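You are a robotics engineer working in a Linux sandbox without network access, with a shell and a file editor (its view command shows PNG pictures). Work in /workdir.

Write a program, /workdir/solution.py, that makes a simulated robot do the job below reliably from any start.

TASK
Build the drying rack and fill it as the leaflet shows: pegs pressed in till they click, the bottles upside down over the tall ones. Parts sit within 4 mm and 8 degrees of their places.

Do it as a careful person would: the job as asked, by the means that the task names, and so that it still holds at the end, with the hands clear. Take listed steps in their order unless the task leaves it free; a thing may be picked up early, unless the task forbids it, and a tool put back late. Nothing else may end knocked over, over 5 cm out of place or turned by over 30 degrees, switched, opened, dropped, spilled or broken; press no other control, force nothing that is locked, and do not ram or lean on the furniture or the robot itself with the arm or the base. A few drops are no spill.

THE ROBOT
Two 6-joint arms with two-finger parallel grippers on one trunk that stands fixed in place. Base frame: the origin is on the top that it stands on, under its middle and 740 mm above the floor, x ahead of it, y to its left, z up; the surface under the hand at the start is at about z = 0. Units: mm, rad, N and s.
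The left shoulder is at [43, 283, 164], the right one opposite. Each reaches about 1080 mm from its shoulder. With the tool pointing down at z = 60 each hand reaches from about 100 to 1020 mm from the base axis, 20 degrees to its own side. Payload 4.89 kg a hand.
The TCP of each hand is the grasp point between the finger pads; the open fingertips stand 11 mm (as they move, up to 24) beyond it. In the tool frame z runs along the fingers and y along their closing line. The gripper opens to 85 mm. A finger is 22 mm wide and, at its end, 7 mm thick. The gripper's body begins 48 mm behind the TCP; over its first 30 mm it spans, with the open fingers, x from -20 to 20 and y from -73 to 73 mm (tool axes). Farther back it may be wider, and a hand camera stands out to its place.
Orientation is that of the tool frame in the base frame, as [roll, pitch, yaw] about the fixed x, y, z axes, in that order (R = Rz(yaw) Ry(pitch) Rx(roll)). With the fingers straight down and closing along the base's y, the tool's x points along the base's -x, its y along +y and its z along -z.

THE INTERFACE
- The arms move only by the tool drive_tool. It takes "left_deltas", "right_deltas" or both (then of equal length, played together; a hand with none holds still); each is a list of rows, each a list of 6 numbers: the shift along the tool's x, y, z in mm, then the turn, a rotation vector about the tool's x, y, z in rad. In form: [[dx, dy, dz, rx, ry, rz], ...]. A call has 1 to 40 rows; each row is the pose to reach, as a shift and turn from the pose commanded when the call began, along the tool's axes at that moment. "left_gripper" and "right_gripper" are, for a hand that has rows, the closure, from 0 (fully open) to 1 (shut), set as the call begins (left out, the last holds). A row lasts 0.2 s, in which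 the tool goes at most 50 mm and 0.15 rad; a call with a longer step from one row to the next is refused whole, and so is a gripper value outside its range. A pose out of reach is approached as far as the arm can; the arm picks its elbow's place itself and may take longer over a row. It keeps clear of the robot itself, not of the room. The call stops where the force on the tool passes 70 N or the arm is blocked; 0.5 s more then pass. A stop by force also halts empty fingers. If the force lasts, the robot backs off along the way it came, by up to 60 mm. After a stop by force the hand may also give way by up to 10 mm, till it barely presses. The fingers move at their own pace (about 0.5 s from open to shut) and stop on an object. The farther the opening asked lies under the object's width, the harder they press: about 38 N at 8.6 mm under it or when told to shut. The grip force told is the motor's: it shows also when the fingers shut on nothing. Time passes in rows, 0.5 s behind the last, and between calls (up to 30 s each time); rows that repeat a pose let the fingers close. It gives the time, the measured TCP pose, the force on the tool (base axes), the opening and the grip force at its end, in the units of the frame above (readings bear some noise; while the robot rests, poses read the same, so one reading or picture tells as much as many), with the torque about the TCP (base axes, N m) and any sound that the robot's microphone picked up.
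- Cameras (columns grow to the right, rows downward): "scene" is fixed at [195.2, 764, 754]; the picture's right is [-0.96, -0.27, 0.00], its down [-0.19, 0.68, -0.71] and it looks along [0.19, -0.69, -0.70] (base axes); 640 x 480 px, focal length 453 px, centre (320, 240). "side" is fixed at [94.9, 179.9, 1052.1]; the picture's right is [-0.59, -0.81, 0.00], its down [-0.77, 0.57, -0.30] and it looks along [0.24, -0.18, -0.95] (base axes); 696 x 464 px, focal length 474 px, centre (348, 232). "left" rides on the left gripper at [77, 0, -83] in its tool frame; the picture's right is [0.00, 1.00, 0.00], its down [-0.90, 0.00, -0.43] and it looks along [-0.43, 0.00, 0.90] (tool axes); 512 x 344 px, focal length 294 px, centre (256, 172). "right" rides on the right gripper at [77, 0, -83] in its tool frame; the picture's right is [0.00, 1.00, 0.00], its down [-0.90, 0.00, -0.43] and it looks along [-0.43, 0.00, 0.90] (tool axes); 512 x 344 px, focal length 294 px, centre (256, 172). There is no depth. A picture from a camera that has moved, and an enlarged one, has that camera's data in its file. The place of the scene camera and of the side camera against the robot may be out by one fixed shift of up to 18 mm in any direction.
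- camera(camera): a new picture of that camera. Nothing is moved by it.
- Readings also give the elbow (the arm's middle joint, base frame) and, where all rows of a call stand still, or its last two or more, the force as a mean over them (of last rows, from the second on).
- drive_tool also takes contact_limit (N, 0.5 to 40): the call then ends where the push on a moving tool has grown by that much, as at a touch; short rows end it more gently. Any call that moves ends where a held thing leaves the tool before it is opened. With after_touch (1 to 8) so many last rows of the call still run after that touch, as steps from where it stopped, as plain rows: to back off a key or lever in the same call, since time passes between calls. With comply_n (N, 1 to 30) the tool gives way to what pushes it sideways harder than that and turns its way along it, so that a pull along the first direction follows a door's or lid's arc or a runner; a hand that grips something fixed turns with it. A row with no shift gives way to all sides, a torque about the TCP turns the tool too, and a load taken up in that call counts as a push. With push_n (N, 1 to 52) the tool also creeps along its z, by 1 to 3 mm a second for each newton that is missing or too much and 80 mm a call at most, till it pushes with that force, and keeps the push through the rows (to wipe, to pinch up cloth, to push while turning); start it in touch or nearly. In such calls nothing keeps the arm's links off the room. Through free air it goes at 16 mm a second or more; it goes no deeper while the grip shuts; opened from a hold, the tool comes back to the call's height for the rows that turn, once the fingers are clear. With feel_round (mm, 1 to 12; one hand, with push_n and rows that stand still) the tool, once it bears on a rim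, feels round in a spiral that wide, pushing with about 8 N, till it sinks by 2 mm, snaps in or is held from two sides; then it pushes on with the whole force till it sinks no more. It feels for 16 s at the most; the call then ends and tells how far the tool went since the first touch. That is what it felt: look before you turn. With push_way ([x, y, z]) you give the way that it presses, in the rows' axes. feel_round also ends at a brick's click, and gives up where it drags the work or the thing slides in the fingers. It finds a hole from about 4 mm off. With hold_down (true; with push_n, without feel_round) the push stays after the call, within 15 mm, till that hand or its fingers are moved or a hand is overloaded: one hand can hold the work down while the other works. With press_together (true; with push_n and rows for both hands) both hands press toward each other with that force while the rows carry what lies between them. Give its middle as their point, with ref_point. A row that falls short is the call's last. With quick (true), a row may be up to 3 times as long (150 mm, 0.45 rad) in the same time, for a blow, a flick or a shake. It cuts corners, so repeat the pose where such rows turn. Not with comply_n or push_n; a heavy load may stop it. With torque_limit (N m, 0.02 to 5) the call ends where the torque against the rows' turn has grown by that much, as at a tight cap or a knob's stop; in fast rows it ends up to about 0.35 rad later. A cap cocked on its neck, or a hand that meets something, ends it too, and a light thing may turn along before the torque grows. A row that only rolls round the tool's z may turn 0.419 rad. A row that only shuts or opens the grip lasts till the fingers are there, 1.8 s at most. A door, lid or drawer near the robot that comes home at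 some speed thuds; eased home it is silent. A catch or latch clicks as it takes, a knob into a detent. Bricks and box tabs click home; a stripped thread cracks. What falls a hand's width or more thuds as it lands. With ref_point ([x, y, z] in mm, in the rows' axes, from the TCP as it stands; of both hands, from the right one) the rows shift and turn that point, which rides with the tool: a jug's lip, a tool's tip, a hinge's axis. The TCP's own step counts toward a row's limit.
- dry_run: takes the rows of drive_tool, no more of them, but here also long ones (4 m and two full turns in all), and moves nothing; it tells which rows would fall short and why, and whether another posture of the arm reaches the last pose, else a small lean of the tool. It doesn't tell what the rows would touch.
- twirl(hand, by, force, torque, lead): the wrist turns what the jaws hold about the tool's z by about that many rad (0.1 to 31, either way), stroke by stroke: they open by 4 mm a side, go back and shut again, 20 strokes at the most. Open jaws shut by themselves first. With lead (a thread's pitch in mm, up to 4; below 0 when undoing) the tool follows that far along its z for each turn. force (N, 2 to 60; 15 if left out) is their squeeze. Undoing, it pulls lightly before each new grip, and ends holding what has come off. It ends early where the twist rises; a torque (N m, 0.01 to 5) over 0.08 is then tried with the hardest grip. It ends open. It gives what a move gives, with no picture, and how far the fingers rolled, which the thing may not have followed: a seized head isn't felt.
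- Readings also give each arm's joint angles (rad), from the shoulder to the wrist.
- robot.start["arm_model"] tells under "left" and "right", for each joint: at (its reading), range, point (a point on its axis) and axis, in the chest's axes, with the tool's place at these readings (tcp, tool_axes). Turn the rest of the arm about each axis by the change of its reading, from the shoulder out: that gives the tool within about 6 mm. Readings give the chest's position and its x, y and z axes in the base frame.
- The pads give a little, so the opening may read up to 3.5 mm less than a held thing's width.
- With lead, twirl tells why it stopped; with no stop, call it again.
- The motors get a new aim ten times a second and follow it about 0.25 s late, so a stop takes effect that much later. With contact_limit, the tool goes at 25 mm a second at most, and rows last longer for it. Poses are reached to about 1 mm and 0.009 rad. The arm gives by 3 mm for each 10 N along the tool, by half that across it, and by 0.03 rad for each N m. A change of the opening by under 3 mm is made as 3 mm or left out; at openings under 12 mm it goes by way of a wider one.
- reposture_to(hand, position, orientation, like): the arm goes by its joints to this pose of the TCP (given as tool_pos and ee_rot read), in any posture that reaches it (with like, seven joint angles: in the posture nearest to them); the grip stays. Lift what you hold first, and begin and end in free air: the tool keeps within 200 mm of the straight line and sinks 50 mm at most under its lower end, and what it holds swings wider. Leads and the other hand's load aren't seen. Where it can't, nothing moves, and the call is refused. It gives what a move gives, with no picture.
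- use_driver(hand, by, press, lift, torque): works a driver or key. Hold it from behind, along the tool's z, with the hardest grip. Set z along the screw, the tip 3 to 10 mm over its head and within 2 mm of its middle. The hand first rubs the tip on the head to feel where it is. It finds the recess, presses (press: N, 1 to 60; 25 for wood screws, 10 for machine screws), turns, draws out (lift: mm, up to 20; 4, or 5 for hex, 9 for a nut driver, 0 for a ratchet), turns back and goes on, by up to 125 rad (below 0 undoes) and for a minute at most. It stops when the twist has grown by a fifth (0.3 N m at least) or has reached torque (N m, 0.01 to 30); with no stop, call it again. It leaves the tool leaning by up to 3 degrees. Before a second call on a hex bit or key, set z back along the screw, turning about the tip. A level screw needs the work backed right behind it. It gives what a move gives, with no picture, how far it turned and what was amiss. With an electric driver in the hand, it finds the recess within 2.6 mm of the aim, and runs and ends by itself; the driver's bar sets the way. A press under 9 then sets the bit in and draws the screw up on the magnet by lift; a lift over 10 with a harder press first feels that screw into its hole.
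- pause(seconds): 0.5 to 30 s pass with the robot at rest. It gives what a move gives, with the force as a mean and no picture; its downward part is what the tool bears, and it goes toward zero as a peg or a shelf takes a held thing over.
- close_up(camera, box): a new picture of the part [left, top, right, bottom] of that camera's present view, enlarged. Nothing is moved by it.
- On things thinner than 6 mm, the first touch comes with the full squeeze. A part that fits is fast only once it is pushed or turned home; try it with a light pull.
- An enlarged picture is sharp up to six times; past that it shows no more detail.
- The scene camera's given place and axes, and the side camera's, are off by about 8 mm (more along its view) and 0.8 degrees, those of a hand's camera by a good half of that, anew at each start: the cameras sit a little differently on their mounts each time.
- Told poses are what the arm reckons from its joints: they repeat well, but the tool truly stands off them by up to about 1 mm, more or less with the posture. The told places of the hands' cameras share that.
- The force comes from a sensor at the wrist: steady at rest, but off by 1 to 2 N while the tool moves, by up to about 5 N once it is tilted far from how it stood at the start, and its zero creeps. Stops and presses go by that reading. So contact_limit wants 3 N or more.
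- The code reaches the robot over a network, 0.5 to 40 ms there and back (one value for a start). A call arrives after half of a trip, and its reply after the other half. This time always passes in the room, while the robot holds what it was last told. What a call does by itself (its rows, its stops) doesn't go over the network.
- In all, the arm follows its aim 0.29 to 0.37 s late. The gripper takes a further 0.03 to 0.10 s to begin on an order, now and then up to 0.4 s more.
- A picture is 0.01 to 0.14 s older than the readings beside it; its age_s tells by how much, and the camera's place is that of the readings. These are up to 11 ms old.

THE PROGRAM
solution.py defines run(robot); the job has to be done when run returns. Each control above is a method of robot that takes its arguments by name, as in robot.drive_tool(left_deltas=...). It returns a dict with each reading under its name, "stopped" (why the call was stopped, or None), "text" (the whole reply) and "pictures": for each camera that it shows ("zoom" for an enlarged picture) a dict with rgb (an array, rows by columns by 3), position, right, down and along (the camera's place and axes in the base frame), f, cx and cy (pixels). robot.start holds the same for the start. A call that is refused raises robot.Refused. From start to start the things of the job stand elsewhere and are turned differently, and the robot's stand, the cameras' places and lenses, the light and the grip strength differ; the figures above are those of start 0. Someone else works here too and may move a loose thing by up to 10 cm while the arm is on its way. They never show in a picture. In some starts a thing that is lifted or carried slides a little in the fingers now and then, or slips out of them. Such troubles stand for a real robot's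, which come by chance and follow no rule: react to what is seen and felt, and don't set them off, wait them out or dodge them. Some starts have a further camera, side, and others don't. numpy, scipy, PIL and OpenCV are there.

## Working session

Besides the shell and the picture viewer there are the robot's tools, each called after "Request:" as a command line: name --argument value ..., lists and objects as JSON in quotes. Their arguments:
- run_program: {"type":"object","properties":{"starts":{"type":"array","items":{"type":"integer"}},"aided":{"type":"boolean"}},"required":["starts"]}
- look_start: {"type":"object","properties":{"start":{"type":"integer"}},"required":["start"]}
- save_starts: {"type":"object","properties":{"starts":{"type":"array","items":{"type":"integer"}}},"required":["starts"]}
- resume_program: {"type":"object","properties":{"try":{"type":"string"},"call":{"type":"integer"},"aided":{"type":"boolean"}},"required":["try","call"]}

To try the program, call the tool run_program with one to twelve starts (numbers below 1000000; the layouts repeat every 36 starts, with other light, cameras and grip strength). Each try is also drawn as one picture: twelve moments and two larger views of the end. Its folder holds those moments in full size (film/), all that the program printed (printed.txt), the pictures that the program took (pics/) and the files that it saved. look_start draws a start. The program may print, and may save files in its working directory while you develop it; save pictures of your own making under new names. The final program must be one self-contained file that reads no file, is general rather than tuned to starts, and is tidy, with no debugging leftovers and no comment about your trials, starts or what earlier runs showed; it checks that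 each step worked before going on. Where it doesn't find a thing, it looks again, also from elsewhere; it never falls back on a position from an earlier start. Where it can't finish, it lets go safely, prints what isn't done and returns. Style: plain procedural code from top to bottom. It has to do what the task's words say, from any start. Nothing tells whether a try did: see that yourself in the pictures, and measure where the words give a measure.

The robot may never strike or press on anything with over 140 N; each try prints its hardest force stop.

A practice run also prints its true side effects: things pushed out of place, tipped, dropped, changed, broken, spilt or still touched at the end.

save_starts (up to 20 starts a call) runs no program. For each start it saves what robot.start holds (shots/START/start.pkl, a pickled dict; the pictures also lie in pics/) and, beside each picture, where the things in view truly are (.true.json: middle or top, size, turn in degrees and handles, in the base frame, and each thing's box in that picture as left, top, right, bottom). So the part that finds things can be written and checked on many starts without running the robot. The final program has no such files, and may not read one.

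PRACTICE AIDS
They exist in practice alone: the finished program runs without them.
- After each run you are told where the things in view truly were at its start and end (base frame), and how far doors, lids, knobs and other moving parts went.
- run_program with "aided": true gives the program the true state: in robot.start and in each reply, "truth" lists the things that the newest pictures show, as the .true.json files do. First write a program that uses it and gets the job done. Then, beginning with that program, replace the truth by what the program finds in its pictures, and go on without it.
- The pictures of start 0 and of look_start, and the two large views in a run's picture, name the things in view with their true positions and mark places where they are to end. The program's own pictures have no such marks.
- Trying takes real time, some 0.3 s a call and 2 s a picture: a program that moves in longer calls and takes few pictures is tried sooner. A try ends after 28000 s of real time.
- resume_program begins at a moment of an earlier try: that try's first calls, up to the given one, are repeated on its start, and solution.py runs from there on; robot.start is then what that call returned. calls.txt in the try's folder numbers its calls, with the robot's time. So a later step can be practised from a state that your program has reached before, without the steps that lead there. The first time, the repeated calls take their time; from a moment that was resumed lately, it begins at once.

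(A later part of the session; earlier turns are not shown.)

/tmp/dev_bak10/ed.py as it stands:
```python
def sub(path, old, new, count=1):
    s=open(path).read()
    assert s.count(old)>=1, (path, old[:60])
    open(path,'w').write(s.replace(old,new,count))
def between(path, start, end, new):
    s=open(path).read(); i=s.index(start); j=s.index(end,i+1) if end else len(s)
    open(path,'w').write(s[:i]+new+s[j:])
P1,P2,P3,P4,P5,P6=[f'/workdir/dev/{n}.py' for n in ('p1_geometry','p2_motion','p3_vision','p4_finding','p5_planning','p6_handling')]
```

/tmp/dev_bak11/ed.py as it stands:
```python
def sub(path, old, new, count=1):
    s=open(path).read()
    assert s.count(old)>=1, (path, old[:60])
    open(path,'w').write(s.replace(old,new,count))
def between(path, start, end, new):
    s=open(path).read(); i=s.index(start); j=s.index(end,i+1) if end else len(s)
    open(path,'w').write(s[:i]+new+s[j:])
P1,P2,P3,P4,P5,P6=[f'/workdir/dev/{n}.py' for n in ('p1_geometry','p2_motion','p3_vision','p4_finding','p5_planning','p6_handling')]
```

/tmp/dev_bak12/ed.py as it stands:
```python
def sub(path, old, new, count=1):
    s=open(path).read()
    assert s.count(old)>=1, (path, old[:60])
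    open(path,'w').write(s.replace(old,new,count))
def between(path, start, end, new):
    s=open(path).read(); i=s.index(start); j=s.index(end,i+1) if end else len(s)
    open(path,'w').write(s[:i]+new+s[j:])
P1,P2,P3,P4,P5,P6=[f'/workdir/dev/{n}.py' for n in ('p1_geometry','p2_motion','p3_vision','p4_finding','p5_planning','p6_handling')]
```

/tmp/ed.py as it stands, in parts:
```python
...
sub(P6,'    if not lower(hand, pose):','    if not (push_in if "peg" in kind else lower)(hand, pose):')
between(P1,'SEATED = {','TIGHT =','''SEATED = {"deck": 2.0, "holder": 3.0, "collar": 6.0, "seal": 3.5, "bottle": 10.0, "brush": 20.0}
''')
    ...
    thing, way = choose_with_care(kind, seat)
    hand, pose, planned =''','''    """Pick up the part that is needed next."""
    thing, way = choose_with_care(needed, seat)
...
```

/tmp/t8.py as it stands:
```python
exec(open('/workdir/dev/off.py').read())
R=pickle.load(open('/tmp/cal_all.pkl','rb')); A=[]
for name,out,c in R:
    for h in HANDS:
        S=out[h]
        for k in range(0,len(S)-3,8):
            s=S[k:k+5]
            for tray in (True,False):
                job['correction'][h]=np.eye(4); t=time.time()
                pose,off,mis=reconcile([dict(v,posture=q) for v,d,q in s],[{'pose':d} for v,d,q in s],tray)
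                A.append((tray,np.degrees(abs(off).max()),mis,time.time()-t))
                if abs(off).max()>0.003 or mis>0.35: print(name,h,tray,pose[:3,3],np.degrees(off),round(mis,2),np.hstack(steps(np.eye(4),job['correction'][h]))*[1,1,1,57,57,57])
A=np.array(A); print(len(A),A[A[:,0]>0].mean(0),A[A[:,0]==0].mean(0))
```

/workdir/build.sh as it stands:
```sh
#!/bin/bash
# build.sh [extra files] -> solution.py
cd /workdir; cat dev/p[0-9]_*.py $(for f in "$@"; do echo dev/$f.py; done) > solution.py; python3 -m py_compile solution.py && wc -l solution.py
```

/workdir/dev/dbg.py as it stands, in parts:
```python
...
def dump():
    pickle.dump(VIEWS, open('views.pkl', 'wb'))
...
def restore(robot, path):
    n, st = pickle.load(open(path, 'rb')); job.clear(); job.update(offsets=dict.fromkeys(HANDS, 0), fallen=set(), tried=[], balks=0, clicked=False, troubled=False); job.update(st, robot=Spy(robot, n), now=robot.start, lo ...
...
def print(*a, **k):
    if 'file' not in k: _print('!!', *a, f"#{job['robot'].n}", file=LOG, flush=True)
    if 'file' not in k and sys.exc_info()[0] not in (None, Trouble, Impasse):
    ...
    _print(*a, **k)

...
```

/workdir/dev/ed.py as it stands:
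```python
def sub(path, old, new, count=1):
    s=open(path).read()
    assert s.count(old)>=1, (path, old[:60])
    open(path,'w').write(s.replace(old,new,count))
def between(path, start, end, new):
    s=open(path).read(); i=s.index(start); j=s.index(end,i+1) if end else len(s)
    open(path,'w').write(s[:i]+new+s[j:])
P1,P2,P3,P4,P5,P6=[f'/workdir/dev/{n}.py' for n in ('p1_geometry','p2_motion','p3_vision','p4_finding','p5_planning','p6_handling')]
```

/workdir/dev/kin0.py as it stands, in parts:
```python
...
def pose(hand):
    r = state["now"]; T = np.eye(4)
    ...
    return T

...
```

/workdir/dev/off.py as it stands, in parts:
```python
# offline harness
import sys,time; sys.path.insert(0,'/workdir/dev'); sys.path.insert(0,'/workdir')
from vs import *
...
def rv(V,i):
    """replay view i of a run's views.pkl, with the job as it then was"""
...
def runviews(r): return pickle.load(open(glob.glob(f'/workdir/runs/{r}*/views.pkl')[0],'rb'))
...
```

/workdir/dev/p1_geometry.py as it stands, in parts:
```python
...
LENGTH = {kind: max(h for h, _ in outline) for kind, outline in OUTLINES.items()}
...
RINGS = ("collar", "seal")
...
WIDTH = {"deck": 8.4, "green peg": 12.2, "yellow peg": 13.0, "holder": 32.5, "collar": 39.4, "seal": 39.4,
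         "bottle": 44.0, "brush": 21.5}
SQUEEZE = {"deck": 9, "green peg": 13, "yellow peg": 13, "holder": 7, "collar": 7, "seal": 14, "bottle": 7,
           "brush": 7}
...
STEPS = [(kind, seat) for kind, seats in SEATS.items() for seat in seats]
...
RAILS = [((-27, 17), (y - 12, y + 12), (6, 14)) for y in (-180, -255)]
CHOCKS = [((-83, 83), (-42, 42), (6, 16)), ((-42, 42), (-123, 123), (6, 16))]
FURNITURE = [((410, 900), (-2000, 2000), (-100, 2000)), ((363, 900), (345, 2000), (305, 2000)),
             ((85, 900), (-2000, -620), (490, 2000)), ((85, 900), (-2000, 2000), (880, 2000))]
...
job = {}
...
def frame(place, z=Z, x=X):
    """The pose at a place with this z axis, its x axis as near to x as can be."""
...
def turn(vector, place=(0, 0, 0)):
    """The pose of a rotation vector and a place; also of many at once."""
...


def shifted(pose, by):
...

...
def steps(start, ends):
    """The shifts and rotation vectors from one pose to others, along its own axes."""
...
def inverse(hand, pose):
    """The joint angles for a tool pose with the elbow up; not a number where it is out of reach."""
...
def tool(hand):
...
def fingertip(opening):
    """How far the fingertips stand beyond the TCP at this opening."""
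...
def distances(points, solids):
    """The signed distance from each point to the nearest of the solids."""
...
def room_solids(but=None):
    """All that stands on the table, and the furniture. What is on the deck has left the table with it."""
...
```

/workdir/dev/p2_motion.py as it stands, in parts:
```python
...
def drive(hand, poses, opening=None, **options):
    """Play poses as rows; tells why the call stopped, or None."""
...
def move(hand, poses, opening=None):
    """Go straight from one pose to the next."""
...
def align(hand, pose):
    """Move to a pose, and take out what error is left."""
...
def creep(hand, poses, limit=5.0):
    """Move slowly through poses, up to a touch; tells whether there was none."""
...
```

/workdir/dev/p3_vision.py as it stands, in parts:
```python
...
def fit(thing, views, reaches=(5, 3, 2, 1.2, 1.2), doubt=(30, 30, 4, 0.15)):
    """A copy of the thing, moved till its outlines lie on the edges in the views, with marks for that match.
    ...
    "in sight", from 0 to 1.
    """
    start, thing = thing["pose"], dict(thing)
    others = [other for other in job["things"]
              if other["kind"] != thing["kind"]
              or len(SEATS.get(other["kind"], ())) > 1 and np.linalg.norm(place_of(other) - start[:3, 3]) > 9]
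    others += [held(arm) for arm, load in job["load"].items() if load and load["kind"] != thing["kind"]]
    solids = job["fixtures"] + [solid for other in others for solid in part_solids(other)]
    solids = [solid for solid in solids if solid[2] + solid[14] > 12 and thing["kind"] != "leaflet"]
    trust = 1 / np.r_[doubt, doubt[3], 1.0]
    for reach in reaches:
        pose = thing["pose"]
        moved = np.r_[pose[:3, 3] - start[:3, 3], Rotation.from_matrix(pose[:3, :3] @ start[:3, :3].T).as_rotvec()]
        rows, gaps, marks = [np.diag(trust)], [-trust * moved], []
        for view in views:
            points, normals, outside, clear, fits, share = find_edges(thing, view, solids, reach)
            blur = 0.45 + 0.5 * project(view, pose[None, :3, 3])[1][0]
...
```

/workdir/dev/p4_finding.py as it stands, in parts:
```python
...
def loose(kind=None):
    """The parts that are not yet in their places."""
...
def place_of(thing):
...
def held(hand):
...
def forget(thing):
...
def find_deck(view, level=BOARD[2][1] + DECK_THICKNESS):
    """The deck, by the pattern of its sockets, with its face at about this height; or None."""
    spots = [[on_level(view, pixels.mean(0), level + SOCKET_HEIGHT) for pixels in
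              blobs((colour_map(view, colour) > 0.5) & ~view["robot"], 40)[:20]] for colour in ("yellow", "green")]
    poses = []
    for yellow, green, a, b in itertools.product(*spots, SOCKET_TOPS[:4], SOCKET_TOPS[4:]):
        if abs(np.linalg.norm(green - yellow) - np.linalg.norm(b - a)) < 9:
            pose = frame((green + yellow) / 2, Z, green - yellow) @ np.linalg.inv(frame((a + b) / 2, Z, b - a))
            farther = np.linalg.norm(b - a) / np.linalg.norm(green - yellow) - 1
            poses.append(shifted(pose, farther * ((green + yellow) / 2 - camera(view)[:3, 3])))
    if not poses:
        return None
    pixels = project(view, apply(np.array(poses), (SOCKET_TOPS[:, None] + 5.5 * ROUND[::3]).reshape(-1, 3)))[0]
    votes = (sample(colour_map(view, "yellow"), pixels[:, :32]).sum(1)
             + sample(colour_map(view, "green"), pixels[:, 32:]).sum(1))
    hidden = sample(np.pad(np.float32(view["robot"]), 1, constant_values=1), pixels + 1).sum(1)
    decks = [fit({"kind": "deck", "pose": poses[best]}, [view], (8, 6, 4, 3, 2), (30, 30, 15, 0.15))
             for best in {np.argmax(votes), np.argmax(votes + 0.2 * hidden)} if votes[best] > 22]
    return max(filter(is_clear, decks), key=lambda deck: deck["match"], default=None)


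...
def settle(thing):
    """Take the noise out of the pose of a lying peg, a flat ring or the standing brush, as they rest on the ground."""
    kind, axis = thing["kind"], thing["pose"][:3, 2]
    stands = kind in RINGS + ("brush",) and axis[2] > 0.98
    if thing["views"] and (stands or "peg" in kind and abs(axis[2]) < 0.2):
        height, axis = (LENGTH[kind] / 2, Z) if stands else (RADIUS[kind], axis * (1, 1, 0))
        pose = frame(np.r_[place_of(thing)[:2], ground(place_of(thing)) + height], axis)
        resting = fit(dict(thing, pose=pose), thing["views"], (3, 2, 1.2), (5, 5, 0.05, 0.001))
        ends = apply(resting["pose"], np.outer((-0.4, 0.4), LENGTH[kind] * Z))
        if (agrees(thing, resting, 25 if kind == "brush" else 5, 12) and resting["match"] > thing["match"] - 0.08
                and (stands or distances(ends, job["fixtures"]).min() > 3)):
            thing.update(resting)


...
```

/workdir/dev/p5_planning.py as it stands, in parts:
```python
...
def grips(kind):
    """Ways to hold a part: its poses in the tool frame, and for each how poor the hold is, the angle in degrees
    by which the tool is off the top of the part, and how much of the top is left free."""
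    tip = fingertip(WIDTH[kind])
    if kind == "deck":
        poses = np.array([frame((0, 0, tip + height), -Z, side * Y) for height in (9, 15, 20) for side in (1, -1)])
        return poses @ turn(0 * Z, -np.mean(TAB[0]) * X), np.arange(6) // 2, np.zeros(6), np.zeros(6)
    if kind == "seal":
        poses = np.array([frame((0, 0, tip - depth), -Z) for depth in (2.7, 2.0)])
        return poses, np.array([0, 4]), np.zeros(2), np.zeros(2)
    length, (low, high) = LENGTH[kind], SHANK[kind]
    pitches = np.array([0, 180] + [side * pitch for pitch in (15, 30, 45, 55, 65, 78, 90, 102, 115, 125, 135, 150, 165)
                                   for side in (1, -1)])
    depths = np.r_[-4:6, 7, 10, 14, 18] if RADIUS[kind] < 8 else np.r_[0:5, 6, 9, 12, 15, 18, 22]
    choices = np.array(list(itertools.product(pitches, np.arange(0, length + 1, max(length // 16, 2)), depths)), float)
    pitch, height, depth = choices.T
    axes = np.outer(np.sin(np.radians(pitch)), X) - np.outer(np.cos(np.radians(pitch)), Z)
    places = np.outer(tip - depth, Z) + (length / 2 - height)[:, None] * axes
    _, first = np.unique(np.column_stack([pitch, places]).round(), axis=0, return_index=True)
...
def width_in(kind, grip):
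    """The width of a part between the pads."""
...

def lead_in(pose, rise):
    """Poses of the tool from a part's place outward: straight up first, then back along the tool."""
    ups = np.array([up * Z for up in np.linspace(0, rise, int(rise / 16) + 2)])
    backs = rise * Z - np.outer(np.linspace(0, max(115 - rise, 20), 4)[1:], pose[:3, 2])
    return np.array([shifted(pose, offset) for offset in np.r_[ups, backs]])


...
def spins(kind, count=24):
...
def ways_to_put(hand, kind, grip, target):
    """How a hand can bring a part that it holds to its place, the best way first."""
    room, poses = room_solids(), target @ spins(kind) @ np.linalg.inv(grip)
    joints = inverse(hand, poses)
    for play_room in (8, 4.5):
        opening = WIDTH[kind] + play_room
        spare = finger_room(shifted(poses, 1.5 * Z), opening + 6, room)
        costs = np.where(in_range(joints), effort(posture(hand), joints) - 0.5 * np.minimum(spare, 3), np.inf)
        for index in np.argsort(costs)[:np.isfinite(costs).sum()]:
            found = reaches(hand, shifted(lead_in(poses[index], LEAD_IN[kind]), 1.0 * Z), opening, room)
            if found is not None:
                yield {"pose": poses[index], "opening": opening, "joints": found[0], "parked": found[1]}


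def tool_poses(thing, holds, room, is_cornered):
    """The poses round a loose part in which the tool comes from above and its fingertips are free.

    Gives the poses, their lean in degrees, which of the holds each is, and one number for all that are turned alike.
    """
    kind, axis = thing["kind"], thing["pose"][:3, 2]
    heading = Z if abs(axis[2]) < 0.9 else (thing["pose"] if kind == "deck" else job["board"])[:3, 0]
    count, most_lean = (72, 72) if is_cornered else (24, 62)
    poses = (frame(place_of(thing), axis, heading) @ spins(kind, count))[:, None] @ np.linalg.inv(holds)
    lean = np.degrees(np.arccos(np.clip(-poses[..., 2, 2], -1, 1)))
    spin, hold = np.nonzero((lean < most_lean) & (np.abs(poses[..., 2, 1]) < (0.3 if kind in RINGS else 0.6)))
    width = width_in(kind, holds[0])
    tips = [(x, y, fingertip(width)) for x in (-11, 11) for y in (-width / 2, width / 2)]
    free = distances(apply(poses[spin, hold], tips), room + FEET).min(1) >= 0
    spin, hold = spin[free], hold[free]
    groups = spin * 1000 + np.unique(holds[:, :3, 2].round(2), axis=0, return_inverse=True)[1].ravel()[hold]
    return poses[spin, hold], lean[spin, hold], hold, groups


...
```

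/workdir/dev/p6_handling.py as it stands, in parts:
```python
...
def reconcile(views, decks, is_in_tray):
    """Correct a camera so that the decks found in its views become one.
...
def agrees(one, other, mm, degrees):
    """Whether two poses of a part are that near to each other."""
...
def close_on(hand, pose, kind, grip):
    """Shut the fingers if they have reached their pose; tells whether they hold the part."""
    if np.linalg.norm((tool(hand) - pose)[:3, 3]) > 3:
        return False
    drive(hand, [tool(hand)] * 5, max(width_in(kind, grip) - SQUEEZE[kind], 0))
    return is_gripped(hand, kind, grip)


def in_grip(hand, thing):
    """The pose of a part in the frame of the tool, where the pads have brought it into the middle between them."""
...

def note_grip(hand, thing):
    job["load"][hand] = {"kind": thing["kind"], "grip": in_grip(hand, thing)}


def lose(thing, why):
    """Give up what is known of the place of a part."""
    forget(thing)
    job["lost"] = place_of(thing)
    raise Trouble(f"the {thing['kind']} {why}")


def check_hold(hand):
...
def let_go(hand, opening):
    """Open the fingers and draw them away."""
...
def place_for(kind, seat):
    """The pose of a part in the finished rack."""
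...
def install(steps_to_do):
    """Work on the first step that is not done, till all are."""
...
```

```bash
cd /workdir && cat > /tmp/ed1.py <<'EOF'
import sys; sys.path.insert(0,'/workdir/dev')
from ed import *
sub(P1,'''CHOCKS = [((-83, 83), (-42, 42), (6, 16)), ((-42, 42), (-123, 123), (6, 16))]
''','''CHOCKS = ([(x, (-42, 42), (6, 16)) for x in ((-83, -73), (73, 83))]
          + [((-42, 42), y, (6, 16)) for y in ((-123, -113), (113, 123))])
''')
EOF
python3 /tmp/ed1.py
cat > /tmp/t20.py <<'EOF'
exec(open('/workdir/dev/off.py').read())
V=runviews('043_start108014')
for extra in (0, 8, -14, -34):
    out=[]; views=[]; decks=[]
    for i in range(19,24):
        v=rv(V,i); job['calibrated']={'left'}; job['correction']['right']=turn(0*Z,extra*Z)
        d=find_deck(v,23.6)
        out.append(d and f"z{place_of(d)[2]:.1f} m{d['match']:.2f} s{d['in sight']:.2f}")
        if d: views.append(v); decks.append(fit(d,[v],(2,1.2,1.2),(30,30,30,0.2)))
    print(extra,out)
    if len(views)==5:
        r=reconcile(views,decks,True); print('  ',r[0][:3,3],np.degrees(r[1]),r[2],np.hstack(steps(np.eye(4),job['correction']['right']))*[1,1,1,57,57,57])
EOF
python3 /tmp/t20.py
```

```text
0 ['z9.0 m0.92 s0.62', 'z9.2 m0.95 s0.57', 'z9.2 m0.95 s0.57', 'z8.9 m0.92 s0.59', 'z9.1 m0.96 s0.56']
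   [321.55 -20.42  23.6 ] [ 0.   -0.07 -0.02 -0.03  0.   -0.  ] 0.14425545599493683 [ -3.36   1.27 -13.82   0.5    0.1    0.53]
8 [None, None, None, None, None]
-14 ['z22.7 m0.89 s0.95', 'z21.6 m0.94 s1.00', 'z21.6 m0.93 s1.00', 'z22.7 m0.93 s1.00', 'z21.5 m0.94 s1.00']
   [321.35 -20.25  23.6 ] [-0.   -0.06 -0.01 -0.03 -0.01 -0.  ] 0.13773647899903343 [ -3.18   0.93 -14.17   0.45   0.1    0.38]
-34 ['z42.5 m0.90 s1.00', 'z39.8 m0.94 s1.00', 'z39.8 m0.93 s1.00', 'z42.3 m0.93 s1.00', 'z39.6 m0.94 s1.00']
   [321.37 -20.28  23.6 ] [-0.   -0.06 -0.01 -0.03 -0.01 -0.  ] 0.13829992195856688 [ -3.18   0.95 -14.19   0.45   0.1    0.38]
```

```bash
cd /workdir && cat > /tmp/t20.py <<'EOF'
exec(open('/workdir/dev/off.py').read())
V=runviews('043_start108014')
_c=is_clear
def is_clear(t):
    if t['kind']=='deck': print('     ',place_of(t),round(t['match'],2),round(t['in sight'],2))
    return _c(t)
for extra in (3,5, 8):
    out=[]; views=[]; decks=[]
    for i in range(19,22):
        v=rv(V,i); job['calibrated']={'left'}; job['correction']['right']=turn(0*Z,extra*Z)
        d=find_deck(v,23.6)
        out.append(d and f"z{place_of(d)[2]:.1f} m{d['match']:.2f} s{d['in sight']:.2f}")
    print(extra,out)
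EOF
python3 /tmp/t20.py
```

```text
      [321.25 -17.41   6.43] 0.95 0.38
      [317.26 -16.7    6.54] 0.97 0.37
      [317.24 -16.65   6.57] 0.97 0.37
3 [None, None, None]
      [320.96 -17.23   4.4 ] 0.95 0.34
      [316.07 -16.2    0.82] 0.0 0.0
      [316.16 -16.14   1.  ] 0.0 0.0
5 [None, None, None]
      [320.16 -16.93  -1.46] 0.0 0.0
      [317.28  37.96   5.73] 0.48 0.54
      [317.23  38.02   5.75] 0.48 0.54
8 [None, None, None]
```

```bash
cd /workdir && sed -i 's/solid\[2\] + solid\[14\] > 12 and/solid[2] + solid[14] > 13 and/' dev/p3_vision.py && python3 /tmp/t20.py
```

```text
      [321.16 -17.39   5.96] 0.9 1.0
      [317.08 -16.69   6.21] 0.93 0.9
      [317.05 -16.64   6.22] 0.92 0.89
3 ['z6.0 m0.90 s1.00', 'z6.2 m0.93 s0.90', 'z6.2 m0.92 s0.89']
      [320.88 -17.23   3.99] 0.89 1.0
      [316.31 -16.34   4.36] 0.94 0.99
      [316.28 -16.29   4.39] 0.93 0.98
5 ['z4.0 m0.89 s1.00', 'z4.4 m0.94 s0.99', 'z4.4 m0.93 s0.98']
      [320.47 -16.99   1.01] 0.9 1.0
      [316.28  38.52   4.61] 0.54 0.97
      [316.25  38.58   4.64] 0.53 0.97
8 ['z1.0 m0.90 s1.00', 'z4.6 m0.54 s0.97', 'z4.6 m0.53 s0.97']
```

```bash
cd /workdir && sed -i 's/np.linalg.norm(b - a)) < 9:/np.linalg.norm(b - a)) < 12:/' dev/p4_finding.py && python3 /tmp/t20.py | tail -4; awk '/checkpoint 11/,0' runs/043_start216017/log.txt | cut -c1-210 | head -120
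```

```text
      [320.47 -16.99   1.02] 0.9 1.0
      [315.16 -15.83   1.62] 0.94 1.0
      [315.14 -15.79   1.65] 0.93 1.0
8 ['z1.0 m0.90 s1.00', 'z1.6 m0.94 s1.00', 'z1.6 m0.93 s1.00']
checkpoint 11 call 752 time 982.9
take ['seal', (-42, -81)] #752 t983
  plan seal [ 313.16 -174.45   17.  ] z[-0.  0.  1.] m0.92: right put lean 0 pitch 0 grip [ 0.    0.   19.77] open 47.4
  scan v131 right {'seal': 1, 'bottle': 3, 'brush': 1}
  plan seal [ 313.3  -174.33   17.  ] z[-0.  0.  1.] m0.89: right put lean 0 pitch 0 grip [ 0.    0.   19.77] open 47.4
   detour right n3 effort 2.9/1.6 top 377 back 286 patience 400 load None
  scan v132 right {'seal': 1, 'bottle': 3, 'brush': 1}
   fit take seal v[133] [ 313.53 -174.79   17.17] d[-0.31 -0.21  0.74] 0.1deg m0.97 s1.00 
   fit take seal v[126, 131, 133] [ 313.64 -174.59   16.54] d[-0.2  -0.01  0.1 ] 0.0deg m0.89 s1.00 
   fit take seal v[134] [ 313.52 -174.7    16.56] d[-0.12 -0.11  0.02] 0.4deg m0.96 s1.00 
   fit take seal v[126, 131, 133, 134] [ 313.65 -174.63   16.42] d[ 0.01 -0.03 -0.12] 0.2deg m0.90 s1.00 
   close right True err [-0.44 -0.17 -0.71] gap 26.4 grip 3.3 F [0.1, 0.8, 2.1]
put ['right', (-42, -81)] #768 t1004
   detour right n3 effort 3.6/1.3 top 361 back 98 patience 400 load seal
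   fit refit_deck deck v[135] [317.4   80.27  23.39] d[ 0.57 -0.05 -0.01] 0.0deg m0.76 s0.32 
   #779 right {'contact_limit': 5.0} pos [275.   -0.4  81.6] F [ 0.   0.  -0.9] gap 25.2 grip 0.0 | stopped in row 5 (right hand): the held thing left the tool; the commanded pose is now the measured one
!! Trouble: the seal has slipped out of the right hand. #779
survey [] #780 t1023
  scan v136 right {'seal': 1, 'bottle': 3, 'brush': 1}
   fit refit_deck deck v[137] [316.44  79.66  23.4 ] d[-0.97 -0.61  0.  ] 0.0deg m0.90 s0.48 
   fit is_seated seal v[137] [272.12   3.84  26.43] d[-2.03  5.03 -0.  ] 0.0deg m0.67 s0.88 
   seated seal (-42, -81) False
take ['seal', (-42, -81)] #790 t1028
  plan seal [272.49   4.2   26.4 ] z[-0. -0.  1.] m0.91: left put lean 0 pitch 0 grip [ 0.    0.   19.77] open 47.4
   detour left n3 effort 1.9/1.3 top 222 back 278 patience 25 load None
  scan v138 left {'seal': 1, 'bottle': 3, 'brush': 1}
  plan seal [272.24   4.43  26.39] z[-0.  0.  1.] m0.86: left put lean 0 pitch 0 grip [ 0.    0.   19.77] open 47.4
   detour left n3 effort 2.4/2.0 top 336 back 272 patience 400 load None
  scan v139 left {'seal': 1, 'bottle': 3, 'brush': 1}
   fit take seal v[140] [272.12   4.67  25.7 ] d[ 0.1 -0.2 -0.7] 2.8deg m0.75 s0.88 
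   fit take seal v[138, 140] [272.08   4.75  26.22] d[ 0.06 -0.11 -0.18] 0.6deg m0.81 s0.89 
   fit take seal v[141] [272.18   4.56  25.24] d[ 0.11 -0.19 -0.97] 1.1deg m0.75 s0.88 
   fit take seal v[138, 140, 141] [272.14   4.69  25.79] d[ 0.07 -0.06 -0.42] 0.3deg m0.79 s0.88 
   close left True err [-0.85 -0.68 -3.03] gap 40.1 grip 43.5 F [-3.1, -0.2, 6.7]
   #811 left {} pos [271.6   6.  135.7] F [-1.6 -0.8 -1.2] gap 25.7 grip 0.0 | stopped in row 6 (left hand): the held thing left the tool; the commanded pose is now the measured one
!! Trouble: the left arm was stopped: stopped in row 6 (left hand): the held thing left the tool; the commanded pose is now the measured one. #811
!! Trouble: the seal has slipped out of the left hand. #811
survey [] #811 t1056
  scan v142 left {'seal': 1, 'bottle': 3, 'brush': 1}
   fit refit_deck deck v[143] [318.14  80.37  23.39] d[ 1.7   0.71 -0.01] 0.0deg m0.87 s0.30 
   fit is_seated seal v[143] [274.86   2.74  26.43] d[-1.76  3.62  0.  ] 0.0deg m0.82 s0.89 
   seated seal (-42, -81) False
take ['seal', (-42, -81)] #821 t1061
  plan seal [274.48   3.23  26.39] z[0. 0. 1.] m0.89: None
  scan v144 left {'seal': 1, 'bottle': 3, 'brush': 1}
  plan seal [274.26   3.26  26.39] z[0. 0. 1.] m0.89: None
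  scan v145 left {'seal': 1, 'bottle': 3, 'brush': 1}
  plan seal [274.89   3.17  26.39] z[0. 0. 1.] m0.88: None
  scan v146 right {'seal': 1, 'bottle': 3, 'brush': 1}
  plan seal [274.32   2.13  26.39] z[-0. -0.  1.] m0.91: right put lean 0 pitch 0 grip [ 0.    0.   20.47] open 43.9
  scan v147 right {'seal': 1, 'bottle': 3, 'brush': 1}
  plan seal [276.05   2.5   23.33] z[-0.03  0.    1.  ] m0.80: None
  scan v148 left {'seal': 1, 'bottle': 3, 'brush': 1}
  plan seal [274.79   2.97  26.39] z[0. 0. 1.] m0.87: None
  scan v149 left {'seal': 1, 'bottle': 3, 'brush': 1}
  plan seal [274.89   3.28  26.39] z[0. 0. 1.] m0.90: None
  scan v150 right {'seal': 1, 'bottle': 3, 'brush': 1}
  plan seal [274.06   2.33  26.39] z[-0. -0.  1.] m0.92: right put lean 0 pitch 0 grip [ 0.    0.   20.47] open 43.9
  scan v151 right {'seal': 1, 'bottle': 3, 'brush': 1}
  plan seal [275.81   2.33  23.12] z[-0.03  0.02  1.  ] m0.83: None
  scan v152 left {'seal': 1, 'bottle': 3, 'brush': 1}
  plan seal [275.05   2.72  26.39] z[0. 0. 1.] m0.89: None
  scan v153 left {'seal': 1, 'bottle': 3, 'brush': 1}
  plan seal [274.59   3.24  26.39] z[0. 0. 1.] m0.92: None
  scan v154 right {'seal': 1, 'bottle': 3, 'brush': 1}
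  plan seal [274.13   2.3   26.39] z[-0. -0.  1.] m0.91: right put lean 0 pitch 0 grip [ 0.    0.   20.47] open 43.9
  scan v155 right {'seal': 1, 'bottle': 3, 'brush': 1}
  plan seal [276.09   2.42  22.98] z[-0.04  0.01  1.  ] m0.79: None
  scan v156 left {'seal': 1, 'bottle': 3, 'brush': 1}
  plan seal [274.7    2.93  26.39] z[0. 0. 1.] m0.90: None
  scan v157 left {'seal': 1, 'bottle': 3, 'brush': 1}
  plan seal [274.78   3.14  26.39] z[0. 0. 1.] m0.91: None
  scan v158 right {'seal': 1, 'bottle': 3, 'brush': 1}
  plan seal [274.2    2.27  26.39] z[-0. -0.  1.] m0.92: right put lean 0 pitch 0 grip [ 0.    0.   20.47] open 43.9
  scan v159 right {'seal': 1, 'bottle': 3, 'brush': 1}
  plan seal [276.02   2.17  23.21] z[-0.05  0.02  1.  ] m0.79: None
  scan v160 left {'seal': 1, 'bottle': 3, 'brush': 1}
  plan seal [274.81   2.91  26.39] z[-0.  0.  1.] m0.89: None
  scan v161 left {'seal': 1, 'bottle': 3, 'brush': 1}
  plan seal [274.95   3.42  26.39] z[0. 0. 1.] m0.91: None
  scan v162 right {'seal': 1, 'bottle': 3, 'brush': 1}
  plan seal [274.2    2.65  26.39] z[-0. -0.  1.] m0.88: right put lean 0 pitch 0 grip [ 0.    0.   20.47] open 43.9
  scan v163 right {'seal': 1, 'bottle': 3, 'brush': 1}
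   fit take seal v[164] [275.     2.9   25.19] d[ 0.4   0.24 -0.73] 2.2deg m0.74 s0.88 
   fit take seal v[162, 164] [274.67   2.71  25.69] d[ 0.06  0.05 -0.23] 0.9deg m0.84 s0.89 
   fit take seal v[165] [274.96   2.51  25.16] d[ 0.29 -0.21 -0.53] 0.9deg m0.80 s0.88 
   fit take seal v[162, 164, 165] [274.91   2.69  25.01] d[ 0.24 -0.02 -0.68] 0.7deg m0.84 s0.89 
   close right True err [-0.23  0.04 -0.33] gap 39.6 grip 43.6 F [-0.6, -0.8, 0.6]
   #932 right {} pos [271.9   1.  139.6] F [-0.3 -0.3 -0.8] gap 25.7 grip 0.0 | stopped in row 7 (right hand): the held thing left the tool; the commanded pose is now the measured one
!! Trouble: the right arm was stopped: stopped in row 7 (right hand): the held thing left the tool; the commanded pose is now the measured one. #932
!! Trouble: the seal has slipped out of the right hand. #932
survey [] #932 t1132
  scan v166 left {'seal': 1, 'bottle': 3, 'brush': 1}
   fit refit_deck deck v[167] [318.08  80.08  23.4 ] d[-0.06 -0.3   0.01] 0.0deg m0.89 s0.46 
   fit is_seated seal v[167] [278.73  -3.98  26.44] d[ 2.25 -2.85  0.  ] 0.0deg m0.88 s0.88 
   seated seal (-42, -81) False
take ['seal', (-42, -81)] #942 t1137
  plan seal [278.95  -3.83  26.39] z[ 0. -0.  1.] m0.86: right put lean 0 pitch 0 grip [ 0.    0.   19.77] open 47.4
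  scan v168 right {'seal': 1, 'bottle': 3, 'brush': 1}
  plan seal [278.53  -3.73  26.39] z[-0. -0.  1.] m0.82: right put lean 0 pitch 0 grip [ 0.    0.   20.47] open 43.9
  scan v169 right {'seal': 1, 'bottle': 3, 'brush': 1}
   fit take seal v[170] [279.32  -3.56  25.43] d[ 0.08 -0.3   0.85] 2.6deg m0.77 s0.72 
   fit take seal v[168, 170] [279.32  -3.1   24.46] d[ 0.08  0.16 -0.13] 1.1deg m0.80 s0.88 
   fit take seal v[171] [279.11  -3.92  24.69] d[-0.21 -0.82  0.24] 0.6deg m0.80 s0.73 
   fit take seal v[168, 170, 171] [279.25  -3.32  24.3 ] d[-0.07 -0.22 -0.15] 0.5deg m0.80 s0.83 
   close right True err [ 0.13  0.35 -0.55] gap 40.1 grip 43.5 F [-0.3, -0.2, -0.1]
   #962 right {} pos [278.9  -6.1 134.7] F [ 0.  -0.7 -1.1] gap 25.7 grip 0.1 | stopped in row 6 (right hand): the held thing left the tool; the commanded pose is now the measured one
!! Trouble: the right arm was stopped: stopped in row 6 (right hand): the held thing left the tool; the commanded pose is now the measured one. #962
!! Trouble: the seal has slipped out of the right hand. #962
survey [] #962 t1160
   detour right n4 effort 2.3/1.1 top 328 back 253 patience 25 load None
  scan v172 right {'seal': 1, 'bottle': 3, 'brush': 1}
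   fit refit_deck deck v[173] [318.09  80.17  23.41] d[0.01 0.1  0.02] 0.0deg m0.89 s0.46 
   fit is_seated seal v[173] [277.9   -3.74  26.46] d[ 1.34 -2.67  0.01] 0.0deg m0.88 s0.88 
   seated seal (-42, -81) True
   detour right n3 effort 1.8/1.1 top 327 back 126 patience 25 load None
   fit refit_deck deck v[174] [319.08  80.07  23.39] d[ 0.98 -0.1  -0.02] 0.0deg m0.83 s0.57 
   fit is_seated seal v[174] [278.21  -4.    26.44] d[ 1.17 -3.09 -0.  ] 0.0deg m0.92 s0.89 
   seated seal (-42, -81) False
take ['seal', (-42, -81)] #977 t1168
```

```bash
cd /workdir && grep -h "^rail" runs/046*/log.txt | cut -c1-230; grep -h -B0 "close .* gap 2[5-7]" runs/04[023]*/log.txt | awk '{print $(NF-6),$(NF-4)}' | tr '\n' ';'
```

```text
rail 7 8 | z 32.2 depth 8.1 t0 gap 31.9 grip 1.2 Fz -0.1 | z 92.2 depth 8.1 t0 gap 31.7 grip 1.2 Fz -0.6 | z 92.1 depth 8.2 t0 gap 31.7 grip 0.9 Fz -0.7
rail 7 5 | z 32.7 depth 7.2 t0 gap 35.3 grip 0.6 Fz 0.1 | z 92.8 depth 6.2 t1 gap 34.8 grip 0.6 Fz -0.4 | z 92.7 depth 6.3 t1 gap 34.8 grip 0.5 Fz -0.4
rail 7 10 | z 33.5 depth 6.9 t0 gap 30.5 grip 1.7 Fz 0.5 | z 91.7 depth 6.7 t0 gap 30.5 grip 1.6 Fz -0.6 | z 91.7 depth 6.7 t0 gap 30.5 grip 2.5 Fz -0.7
rail 5 10 | z 35.1 depth 5.5 t0 gap 28.1 grip 3.1 Fz 0.3 | z 94.1 depth 5.5 t1 gap 28.1 grip 3.0 Fz -1.1 | z 94.1 depth 5.5 t1 gap 28.1 grip 3.3 Fz -0.6
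rail 5 8 | z 34.2 depth 6.0 t0 gap 32.4 grip 1.8 Fz 0.4 | z 94.9 depth 6.3 t1 gap 32.4 grip 1.1 Fz -1.1 | z 94.9 depth 6.3 t1 gap 32.4 grip 1.1 Fz -0.9
rail 5 5 | z 34.9 depth 6.1 t5 gap 34.3 grip 1.0 Fz 0.0 | z 94.3 depth 6.7 t5 gap 34.3 grip 0.9 Fz -0.8 | z 94.2 depth 6.8 t5 gap 34.3 grip 0.6 Fz -0.9
rail 7 8 | z 33.4 depth 6.9 t0 gap 31.7 grip 1.5 Fz -0.7 | z 92.1 depth 7.2 t0 gap 31.7 grip 1.4 Fz -0.8 | z 92.0 depth 7.3 t0 gap 31.7 grip 1.3 Fz -0.5
26.0 2.1;awk: cmd. line:1: (FILENAME=- FNR=2) fatal: attempt to access field -5
```

```bash
cd /workdir && cat > /tmp/ed2.py <<'EOF'
import sys; sys.path.insert(0,'/workdir/dev')
from ed import *
sub(P5,'''        poses = np.array([frame((0, 0, tip - depth), -Z) for depth in (2.7, 2.0)])
        return poses, np.array([0, 4]), np.zeros(2), np.zeros(2)
''','''        poses = np.array([frame((0, 0, tip - depth), -Z) for depth in (6.0, 2.7, 2.0, 0.0)])
        return poses, np.array([0, 6, 10, 20]), np.zeros(4), np.zeros(4)
''')
sub(P5,'''def lead_in(pose, rise):''','''def overhang(kind, grip):
    """How far the fingertips stand out beyond a seal that they hold."""
    return max(fingertip(WIDTH[kind]) - grip[2, 3] - LENGTH[kind] / 2, 0) if kind == "seal" else 0


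def lead_in(pose, rise):''')
sub(P5,'''    room, poses = room_solids(), target @ spins(kind) @ np.linalg.inv(grip)
    joints = inverse(hand, poses)
    for play_room''','''    room, poses = room_solids(), shifted(target, overhang(kind, grip) * Z) @ spins(kind) @ np.linalg.inv(grip)
    joints = inverse(hand, poses)
    for play_room''')
sub(P5,'''    width = width_in(kind, holds[0])
    tips = [(x, y, fingertip(width)) for x in (-11, 11) for y in (-width / 2, width / 2)]
''','''    width, give = width_in(kind, holds[0]), 6 * (kind == "seal")
    tips = [(x, side * (width / 2 - give), fingertip(width)) for x in (-11, 11) for side in (1, -1)]
''')
sub(P6,'''    """Shut the fingers if they have reached their pose; tells whether they hold the part."""
    if np.linalg.norm((tool(hand) - pose)[:3, 3]) > 3:
        return False
    drive(hand, [tool(hand)] * 5, max(width_in(kind, grip) - SQUEEZE[kind], 0))
''','''    """Shut the fingers if they have reached their pose; tells whether they hold the part.

    A seal is squashed less if it lies deep between the pads.
    """
    if np.linalg.norm((tool(hand) - pose)[:3, 3]) > 3:
        return False
    drive(hand, [tool(hand)] * 5, max(width_in(kind, grip) - SQUEEZE[kind] + 1.3 * overhang(kind, grip), 0))
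''')
sub(P1,'''"seal": 3.5, "bottle": 10.0''','''"seal": 7.0, "bottle": 10.0''')
sub(P6,'''    note_grip(hand, thing)
    move(hand, lead_in(tool(hand), way["rise"])[1:])
    check_hold(hand)
''','''    note_grip(hand, thing)
    offset = place_for(needed, seat)[:3, 3] - place_of(held(hand))
    if kind == needed and kind in RINGS and np.linalg.norm(offset) < 12:
        align(hand, shifted(tool(hand), offset * (1, 1, 0) + Z))
        job["lost"] = place_of(held(hand))
        let_go(hand, WIDTH[kind] + 4.5)
    else:
        move(hand, lead_in(tool(hand), way["rise"])[1:])
        check_hold(hand)
''')
sub(P6,'''    """Pick up the part that is needed next."""''','''    """Pick up the part that is needed next. A ring that has fallen over its own peg is only slid to the middle."""''')
sub(P4,'''        if (agrees(thing, resting, 25 if kind == "brush" else 5, 12) and resting["match"] > thing["match"] - 0.08
                and (stands or distances(ends, job["fixtures"]).min() > 3)):
''','''        is_better = resting["match"] > thing["match"] - 0.08 or place_of(thing)[2] < pose[2, 3] - 1
        if (is_better and agrees(thing, resting, 25 if kind == "brush" else 5, 12)
                and (stands or distances(ends, job["fixtures"]).min() > 3)):
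''')
EOF
python3 /tmp/ed2.py; cat dev/e14.py; grep -n "" runs/043_start216017/calls.txt | sed -n '750,756p;778,783p' | cut -c1-150
```

```text
CHANCE.update({None: 0, 'brush': 1})
def run(robot):
    try:
        restore(robot, '/workdir/runs/034_start32/cp_9.pkl'); job['fallen'] = {'collar'}
        install([STEPS[10], STEPS[16]])
    finally:
        dump()
750:750 983.0 s close_up
751:751 983.0 s close_up
752:752 983.0 s close_up
753:753 985.4 s drive_tool
754:754 985.4 s close_up
755:755 985.4 s close_up
756:756 985.5 s close_up
778:778 1015.2 s drive_tool
779:779 1016.6 s drive_tool
780:780 1022.7 s drive_tool
781:781 1024.6 s drive_tool
782:782 1024.7 s close_up
783:783 1024.7 s close_up
```

```bash
cd /workdir && python3 - <<'EOF'
import sys; sys.path.insert(0,'/workdir/dev')
from ed import *
sub(P6,'''        align(hand, shifted(tool(hand), offset * (1, 1, 0) + Z))
''','''        creep(hand, [shifted(tool(hand), offset * (1, 1, 0) + Z)], 10)
''')
EOF
cat > dev/e16.py <<'EOF'
def run(robot):
    try:
        t = robot.start['time']
        path = {983: '043_start216017/cp_11', 1023: '043_start216017/cp_11', 1002: '037_start45/cp_11', 840: '042_start106/cp_10'}[round(t)]
        restore(robot, f'/workdir/runs/{path}.pkl')
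        if round(t) == 1023:
            forget(loose('seal')[0]); job['lost'] = np.array([275., 0, 30]); job['fallen'].add('seal'); job['troubled'] = True
        install(STEPS[:13])
    finally:
        dump()
EOF
./build.sh dbg e16
```

```text
2343 solution.py
```

Request:
resume_program --try "043_start216017" --call 752

```text
start 216017: the program ran to its end; ended at 1030 s after 38 calls; force stops 0; side effects: none; picture: runs/047_start216017/film.png
truly, at the start (base frame, mm): white peg deck middle [428.0, 379.0, 24.0], turned -89.0 degrees; small blue bottle middle [489.0, -100.0, 62.0], turned 13.0 degrees; small blue bottle middle [323.0, -312.0, 62.0], turned 29.0 degrees; small blue bottle middle [545.0, -391.0, 21.0], turned 12.0 degrees; black collar middle [299.0, 455.0, 15.0], turned 169.0 degrees; orange seal middle [315.0, -100.0, 17.0], turned -90.0 degrees; black collar middle [191.0, 214.0, 14.0], turned 4.0 degrees; orange seal middle [315.0, -175.0, 17.0], turned -90.0 degrees; teal brush holder middle [61.0, -215.0, 31.0], turned -89.0 degrees; pink neck brush middle [382.0, -255.0, 70.0], turned -90.0 degrees; tall green peg middle [230.0, -90.0, 51.0], turned -90.0 degrees; tall green peg middle [230.0, -145.0, 51.0], turned -90.0 degrees; tall green peg middle [230.0, -200.0, 51.0], turned -90.0 degrees; short yellow peg middle [232.0, 461.0, 12.0], turned -69.0 degrees; short yellow peg middle [178.0, 358.0, 8.0], turned -118.0 degrees; short yellow peg middle [211.0, 365.0, 12.0], turned 11.0 degrees
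truly, at the end (base frame, mm): white peg deck middle [318.0, 81.0, 36.0], turned -90.0 degrees; small blue bottle middle [489.0, -100.0, 62.0], turned 13.0 degrees; small blue bottle middle [323.0, -312.0, 62.0], turned 29.0 degrees; small blue bottle middle [545.0, -391.0, 21.0], turned 12.0 degrees; black collar middle [276.0, 107.0, 32.0], turned 108.0 degrees; orange seal middle [276.0, 54.0, 26.0], turned -90.0 degrees; black collar middle [276.0, 163.0, 32.0], turned -37.0 degrees; orange seal middle [276.0, 0.0, 26.0], turned -60.0 degrees; teal brush holder middle [358.0, -5.0, 54.0], turned -44.0 degrees; pink neck brush middle [382.0, -255.0, 70.0], turned -90.0 degrees; tall green peg middle [358.0, 164.0, 67.0], turned -75.0 degrees; tall green peg middle [358.0, 106.0, 67.0], turned 9.0 degrees; tall green peg middle [357.0, 48.0, 67.0], turned -76.0 degrees; short yellow peg middle [275.0, 0.0, 48.0], turned 65.0 degrees; short yellow peg middle [276.0, 108.0, 48.0], turned -9.0 degrees; short yellow peg middle [276.0, 54.0, 48.0], turned -5.0 degrees
```

```bash
cd /workdir && cut -c1-230 runs/047*/log.txt
```

```text
take ['seal', (-42, -81)] #752 t983
  plan seal [ 313.26 -174.43   16.66] z[-0.01 -0.    1.  ] m0.92: right put lean 1 pitch 0 grip [ 0.    0.   16.47] open 47.4
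  scan v0 right {'seal': 1, 'bottle': 3, 'brush': 1}
  plan seal [ 313.36 -174.28   17.  ] z[-0.  0.  1.] m0.92: right put lean 0 pitch 0 grip [ 0.    0.   16.47] open 47.4
   detour right n3 effort 2.8/1.5 top 378 back 287 patience 400 load None
  scan v1 right {'seal': 1, 'bottle': 3, 'brush': 1}
   fit take seal v[2] [ 313.64 -174.5    17.16] d[-0.18 -0.02  0.8 ] 0.1deg m0.96 s1.00 
   fit take seal v[0, 2] [ 313.88 -174.52   16.31] d[ 0.06 -0.04 -0.05] 0.3deg m0.94 s1.00 
   fit take seal v[3] [ 313.64 -174.6    16.65] d[-0.24 -0.08  0.34] 0.3deg m0.96 s1.00 
   fit take seal v[0, 2, 3] [ 313.86 -174.56   16.29] d[-0.02 -0.03 -0.02] 0.1deg m0.94 s1.00 
   close right True err [-0.45 -0.45 -0.33] gap 30.0 grip 1.8 F [-0.5, -0.6, 0.3]
put ['right', (-42, -81)] #772 t1008
   detour right n3 effort 3.6/1.3 top 360 back 98 patience 400 load seal
   fit refit_deck deck v[4] [317.48  79.87  23.39] d[ 0.65 -0.44 -0.01] 0.0deg m0.80 s0.33 
   #783 right {'contact_limit': 5.0} pos [275.2  -0.1  45.1] F [-0.4 -0.1  1.1] gap 40.1 grip 40.2 | stopped in row 13 (right hand): touch
   let go at [274.75  -0.35  28.3 ] tilt 0.2 lean 0 F [-0.4, -0.1, 1.1]
   fit refit_deck deck v[5] [316.79  80.57  23.38] d[-0.68  0.7  -0.02] 0.0deg m0.73 s0.39 
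   fit is_seated seal v[5] [273.98   0.38  26.43] d[-0.01  0.38 -0.  ] 0.0deg m0.92 s0.89 
   seated seal (-42, -81) True
checkpoint 12 call 790 time 1029.6
```

Request:
resume_program --try "043_start216017" --call 780

```text
start 216017: the program ran to its end; ended at 1069 s after 48 calls; force stops 0; side effects: none; picture: runs/048_start216017/film.png
truly, at the start (base frame, mm): white peg deck middle [428.0, 379.0, 24.0], turned -89.0 degrees; small blue bottle middle [489.0, -100.0, 62.0], turned 13.0 degrees; small blue bottle middle [323.0, -312.0, 62.0], turned 29.0 degrees; small blue bottle middle [545.0, -391.0, 21.0], turned 12.0 degrees; black collar middle [299.0, 455.0, 15.0], turned 169.0 degrees; orange seal middle [315.0, -100.0, 17.0], turned -90.0 degrees; black collar middle [191.0, 214.0, 14.0], turned 4.0 degrees; orange seal middle [315.0, -175.0, 17.0], turned -90.0 degrees; teal brush holder middle [61.0, -215.0, 31.0], turned -89.0 degrees; pink neck brush middle [382.0, -255.0, 70.0], turned -90.0 degrees; tall green peg middle [230.0, -90.0, 51.0], turned -90.0 degrees; tall green peg middle [230.0, -145.0, 51.0], turned -90.0 degrees; tall green peg middle [230.0, -200.0, 51.0], turned -90.0 degrees; short yellow peg middle [232.0, 461.0, 12.0], turned -69.0 degrees; short yellow peg middle [178.0, 358.0, 8.0], turned -118.0 degrees; short yellow peg middle [211.0, 365.0, 12.0], turned 11.0 degrees
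truly, at the end (base frame, mm): white peg deck middle [318.0, 80.0, 36.0], turned -90.0 degrees; small blue bottle middle [489.0, -100.0, 62.0], turned 13.0 degrees; small blue bottle middle [323.0, -312.0, 62.0], turned 29.0 degrees; small blue bottle middle [545.0, -391.0, 21.0], turned 12.0 degrees; black collar middle [276.0, 107.0, 32.0], turned 108.0 degrees; orange seal middle [276.0, 53.0, 26.0], turned -89.0 degrees; black collar middle [276.0, 162.0, 32.0], turned -37.0 degrees; orange seal middle [275.0, -2.0, 26.0], turned -76.0 degrees; teal brush holder middle [358.0, -5.0, 54.0], turned -44.0 degrees; pink neck brush middle [382.0, -255.0, 70.0], turned -90.0 degrees; tall green peg middle [358.0, 164.0, 67.0], turned -75.0 degrees; tall green peg middle [358.0, 106.0, 67.0], turned 9.0 degrees; tall green peg middle [358.0, 48.0, 67.0], turned -76.0 degrees; short yellow peg middle [276.0, -1.0, 48.0], turned 65.0 degrees; short yellow peg middle [276.0, 108.0, 48.0], turned -9.0 degrees; short yellow peg middle [276.0, 53.0, 48.0], turned -5.0 degrees
```

```bash
cd /workdir && cut -c1-230 runs/048*/log.txt; cat dev/t8.py | head -50
```

```text
survey [] #752 t1023
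  scan v0 right {'seal': 1, 'bottle': 3, 'brush': 1}
   fit refit_deck deck v[1] [316.47  79.6   23.4 ] d[-0.36 -0.72  0.  ] 0.0deg m0.89 s0.48 
   fit is_seated seal v[1] [272.16   3.64  26.43] d[-2.    4.87 -0.  ] 0.0deg m0.68 s0.88 
   seated seal (-42, -81) False
take ['seal', (-42, -81)] #762 t1029
  plan seal [272.4    4.52  26.4 ] z[ 0. -0.  1.] m0.92: left put lean 0 pitch 0 grip [ 0.    0.   22.47] open 47.4
   detour left n3 effort 2.6/1.3 top 298 back 191 patience 25 load None
  scan v2 left {'seal': 1, 'bottle': 3, 'brush': 1}
  plan seal [272.12   4.58  26.4 ] z[0. 0. 1.] m0.89: left put lean 0 pitch 0 grip [ 0.    0.   22.47] open 47.4
   detour left n3 effort 3.2/1.5 top 606 back 272 patience 25 load None
  scan v3 left {'seal': 1, 'bottle': 3, 'brush': 1}
   fit take seal v[4] [272.28   4.36  25.46] d[ 0.19 -0.09 -0.48] 3.8deg m0.73 s0.89 
   fit take seal v[2, 4] [272.06   4.59  26.17] d[-0.03  0.14  0.24] 0.2deg m0.82 s0.89 
   fit take seal v[5] [271.8    4.57  25.6 ] d[-0.25 -0.02 -0.57] 0.1deg m0.87 s0.88 
   fit take seal v[2, 4, 5] [271.96   4.59  25.92] d[-0.1   0.   -0.25] 0.2deg m0.82 s0.89 
   close left True err [-0.16  0.13 -0.61] gap 38.9 grip 43.9 F [-1.0, -0.8, 0.6]
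   let go at [273.44  -0.83  25.82] tilt 1.2 lean 1 F [-1.0, -0.2, -0.9]
survey [] #785 t1063
  scan v6 right {'seal': 1, 'bottle': 3, 'brush': 1}
   fit refit_deck deck v[7] [316.41  80.08  23.39] d[-0.06  0.48 -0.01] 0.0deg m0.89 s0.49 
   fit is_seated seal v[7] [273.7   -1.42  26.44] d[-0.56 -0.58  0.01] 0.0deg m0.92 s0.88 
   seated seal (-42, -81) True
   fit refit_deck deck v[8] [317.21  79.62  23.37] d[ 0.8  -0.46 -0.02] 0.0deg m0.81 s0.49 
   fit is_seated seal v[8] [274.88  -1.89  26.42] d[ 0.15 -0.76  0.01] 0.0deg m0.92 s0.88 
   seated seal (-42, -81) True
exec(open('/workdir/dev/off.py').read())
from truth import truth
SIGN=int(sys.argv[2]) if len(sys.argv)>2 else 1
def world(s,stage):
    reset(); job['now']={}
    for h in HANDS:
        T=forward(h,PARKED[0])[0]; job['now'].update({h+'_tool_pos':T[:3,3],h+'_ee_rot':Rotation.from_matrix(T[:3,:3]).as_euler('xyz'),h+'_joint angles':np.insert(PARKED[0],2,0),h+'_finger_gap':85.})
    T=truth(s); seal=max([t['centre'] for t in T if 'seal' in t['name']],key=lambda c:c[1]); tp=frame([seal[0]+5,seal[1]+180,0])
    tray={'kind':'tray','pose':tp}; set_fixtures(tp); leaf={'kind':'leaflet','pose':tp@frame(LEAFLET_MIDDLE,LEAFLET_FACING)}
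    job['things']=[tray,leaf,{'kind':'deck','pose':shifted(tp,23.6*Z)}]
    for t in T:
        kind=next((k for k in ('holder','bottle','collar','seal','brush','green peg','yellow peg') if k in t['name']),None)
        if kind is None: continue
        lying=t['tilt']>45; y=np.radians(t['yaw'])
        ax=np.array([-np.sin(y),np.cos(y),0])*SIGN if lying else (-Z if kind=='bottle' else Z)
        job['things'].append({'kind':kind,'pose':frame(np.array(t['centre'])+(0.5*Z if lying else 0),ax),'views':[]})
    return tp
def tgt(kind,deck,i):
    xy={'green peg':GREEN_SOCKETS,'yellow peg':YELLOW_SOCKETS,'holder':[HOLDER_SEAT],'collar':YELLOW_SOCKETS[:2],'seal':YELLOW_SOCKETS[2:],'bottle':GREEN_SOCKETS,'brush':[HOLDER_SEAT]}[kind][i]
    return deck@frame(list(xy)+[LENGTH[kind]/2+(3 if kind=='brush' else 0)])
if __name__=='__main__':
  print(forward('right',PARKED[0])[0][:3,3],{k:len(grips(k)[0]) for k in OUTLINES})
  for s in eval(sys.argv[1]):
    world(s,0); deck=known('deck')[0]['pose']; out=[]
    for kind in ('green peg','yellow peg','holder','collar','seal','bottle','brush'):
        for i,t in enumerate(known(kind)):
            t0=time.time(); w=plan(t,tgt(kind,deck,i)); dt=time.time()-t0
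            if w is None: out.append(f'{kind[:3]} NONE {place_of(t)}')
            else:
                lean=angle(w['pose'][:3,2],-Z); m=w.get('meeting')
                out.append(f"{kind[:3]} {w['hand'][0]}{w['use'][0]}{lean:.0f}"+(f"/{angle(m['grip'][:3,2],-Z):.0f}" if m else '')+('t' if w['opening']<WIDTH[kind]+6 else '')+('' if np.allclose(w['parked'],PARKED[0]) else 'P')+(f' {dt:.1f}s' if dt>1.5 else ''))
            forget(t); job['things'].append({'kind':kind,'pose':tgt(kind,deck,i)})
    print(s,'; '.join(out),flush=True)
import resource; print('MB',resource.getrusage(0).ru_maxrss/1e3)
```

```bash
cd /workdir && ./build.sh dbg e7 && python3 -c "print([36*(1000+7*i)+l for i,l in enumerate((20,26,0,1,3,4))])"; df -h /workdir | tail -1; du -sh runs
```

```text
2343 solution.py
[36020, 36278, 36504, 36757, 37011, 37264]
/dev/vda        252G   45G   37G  56% /
44G	runs
```

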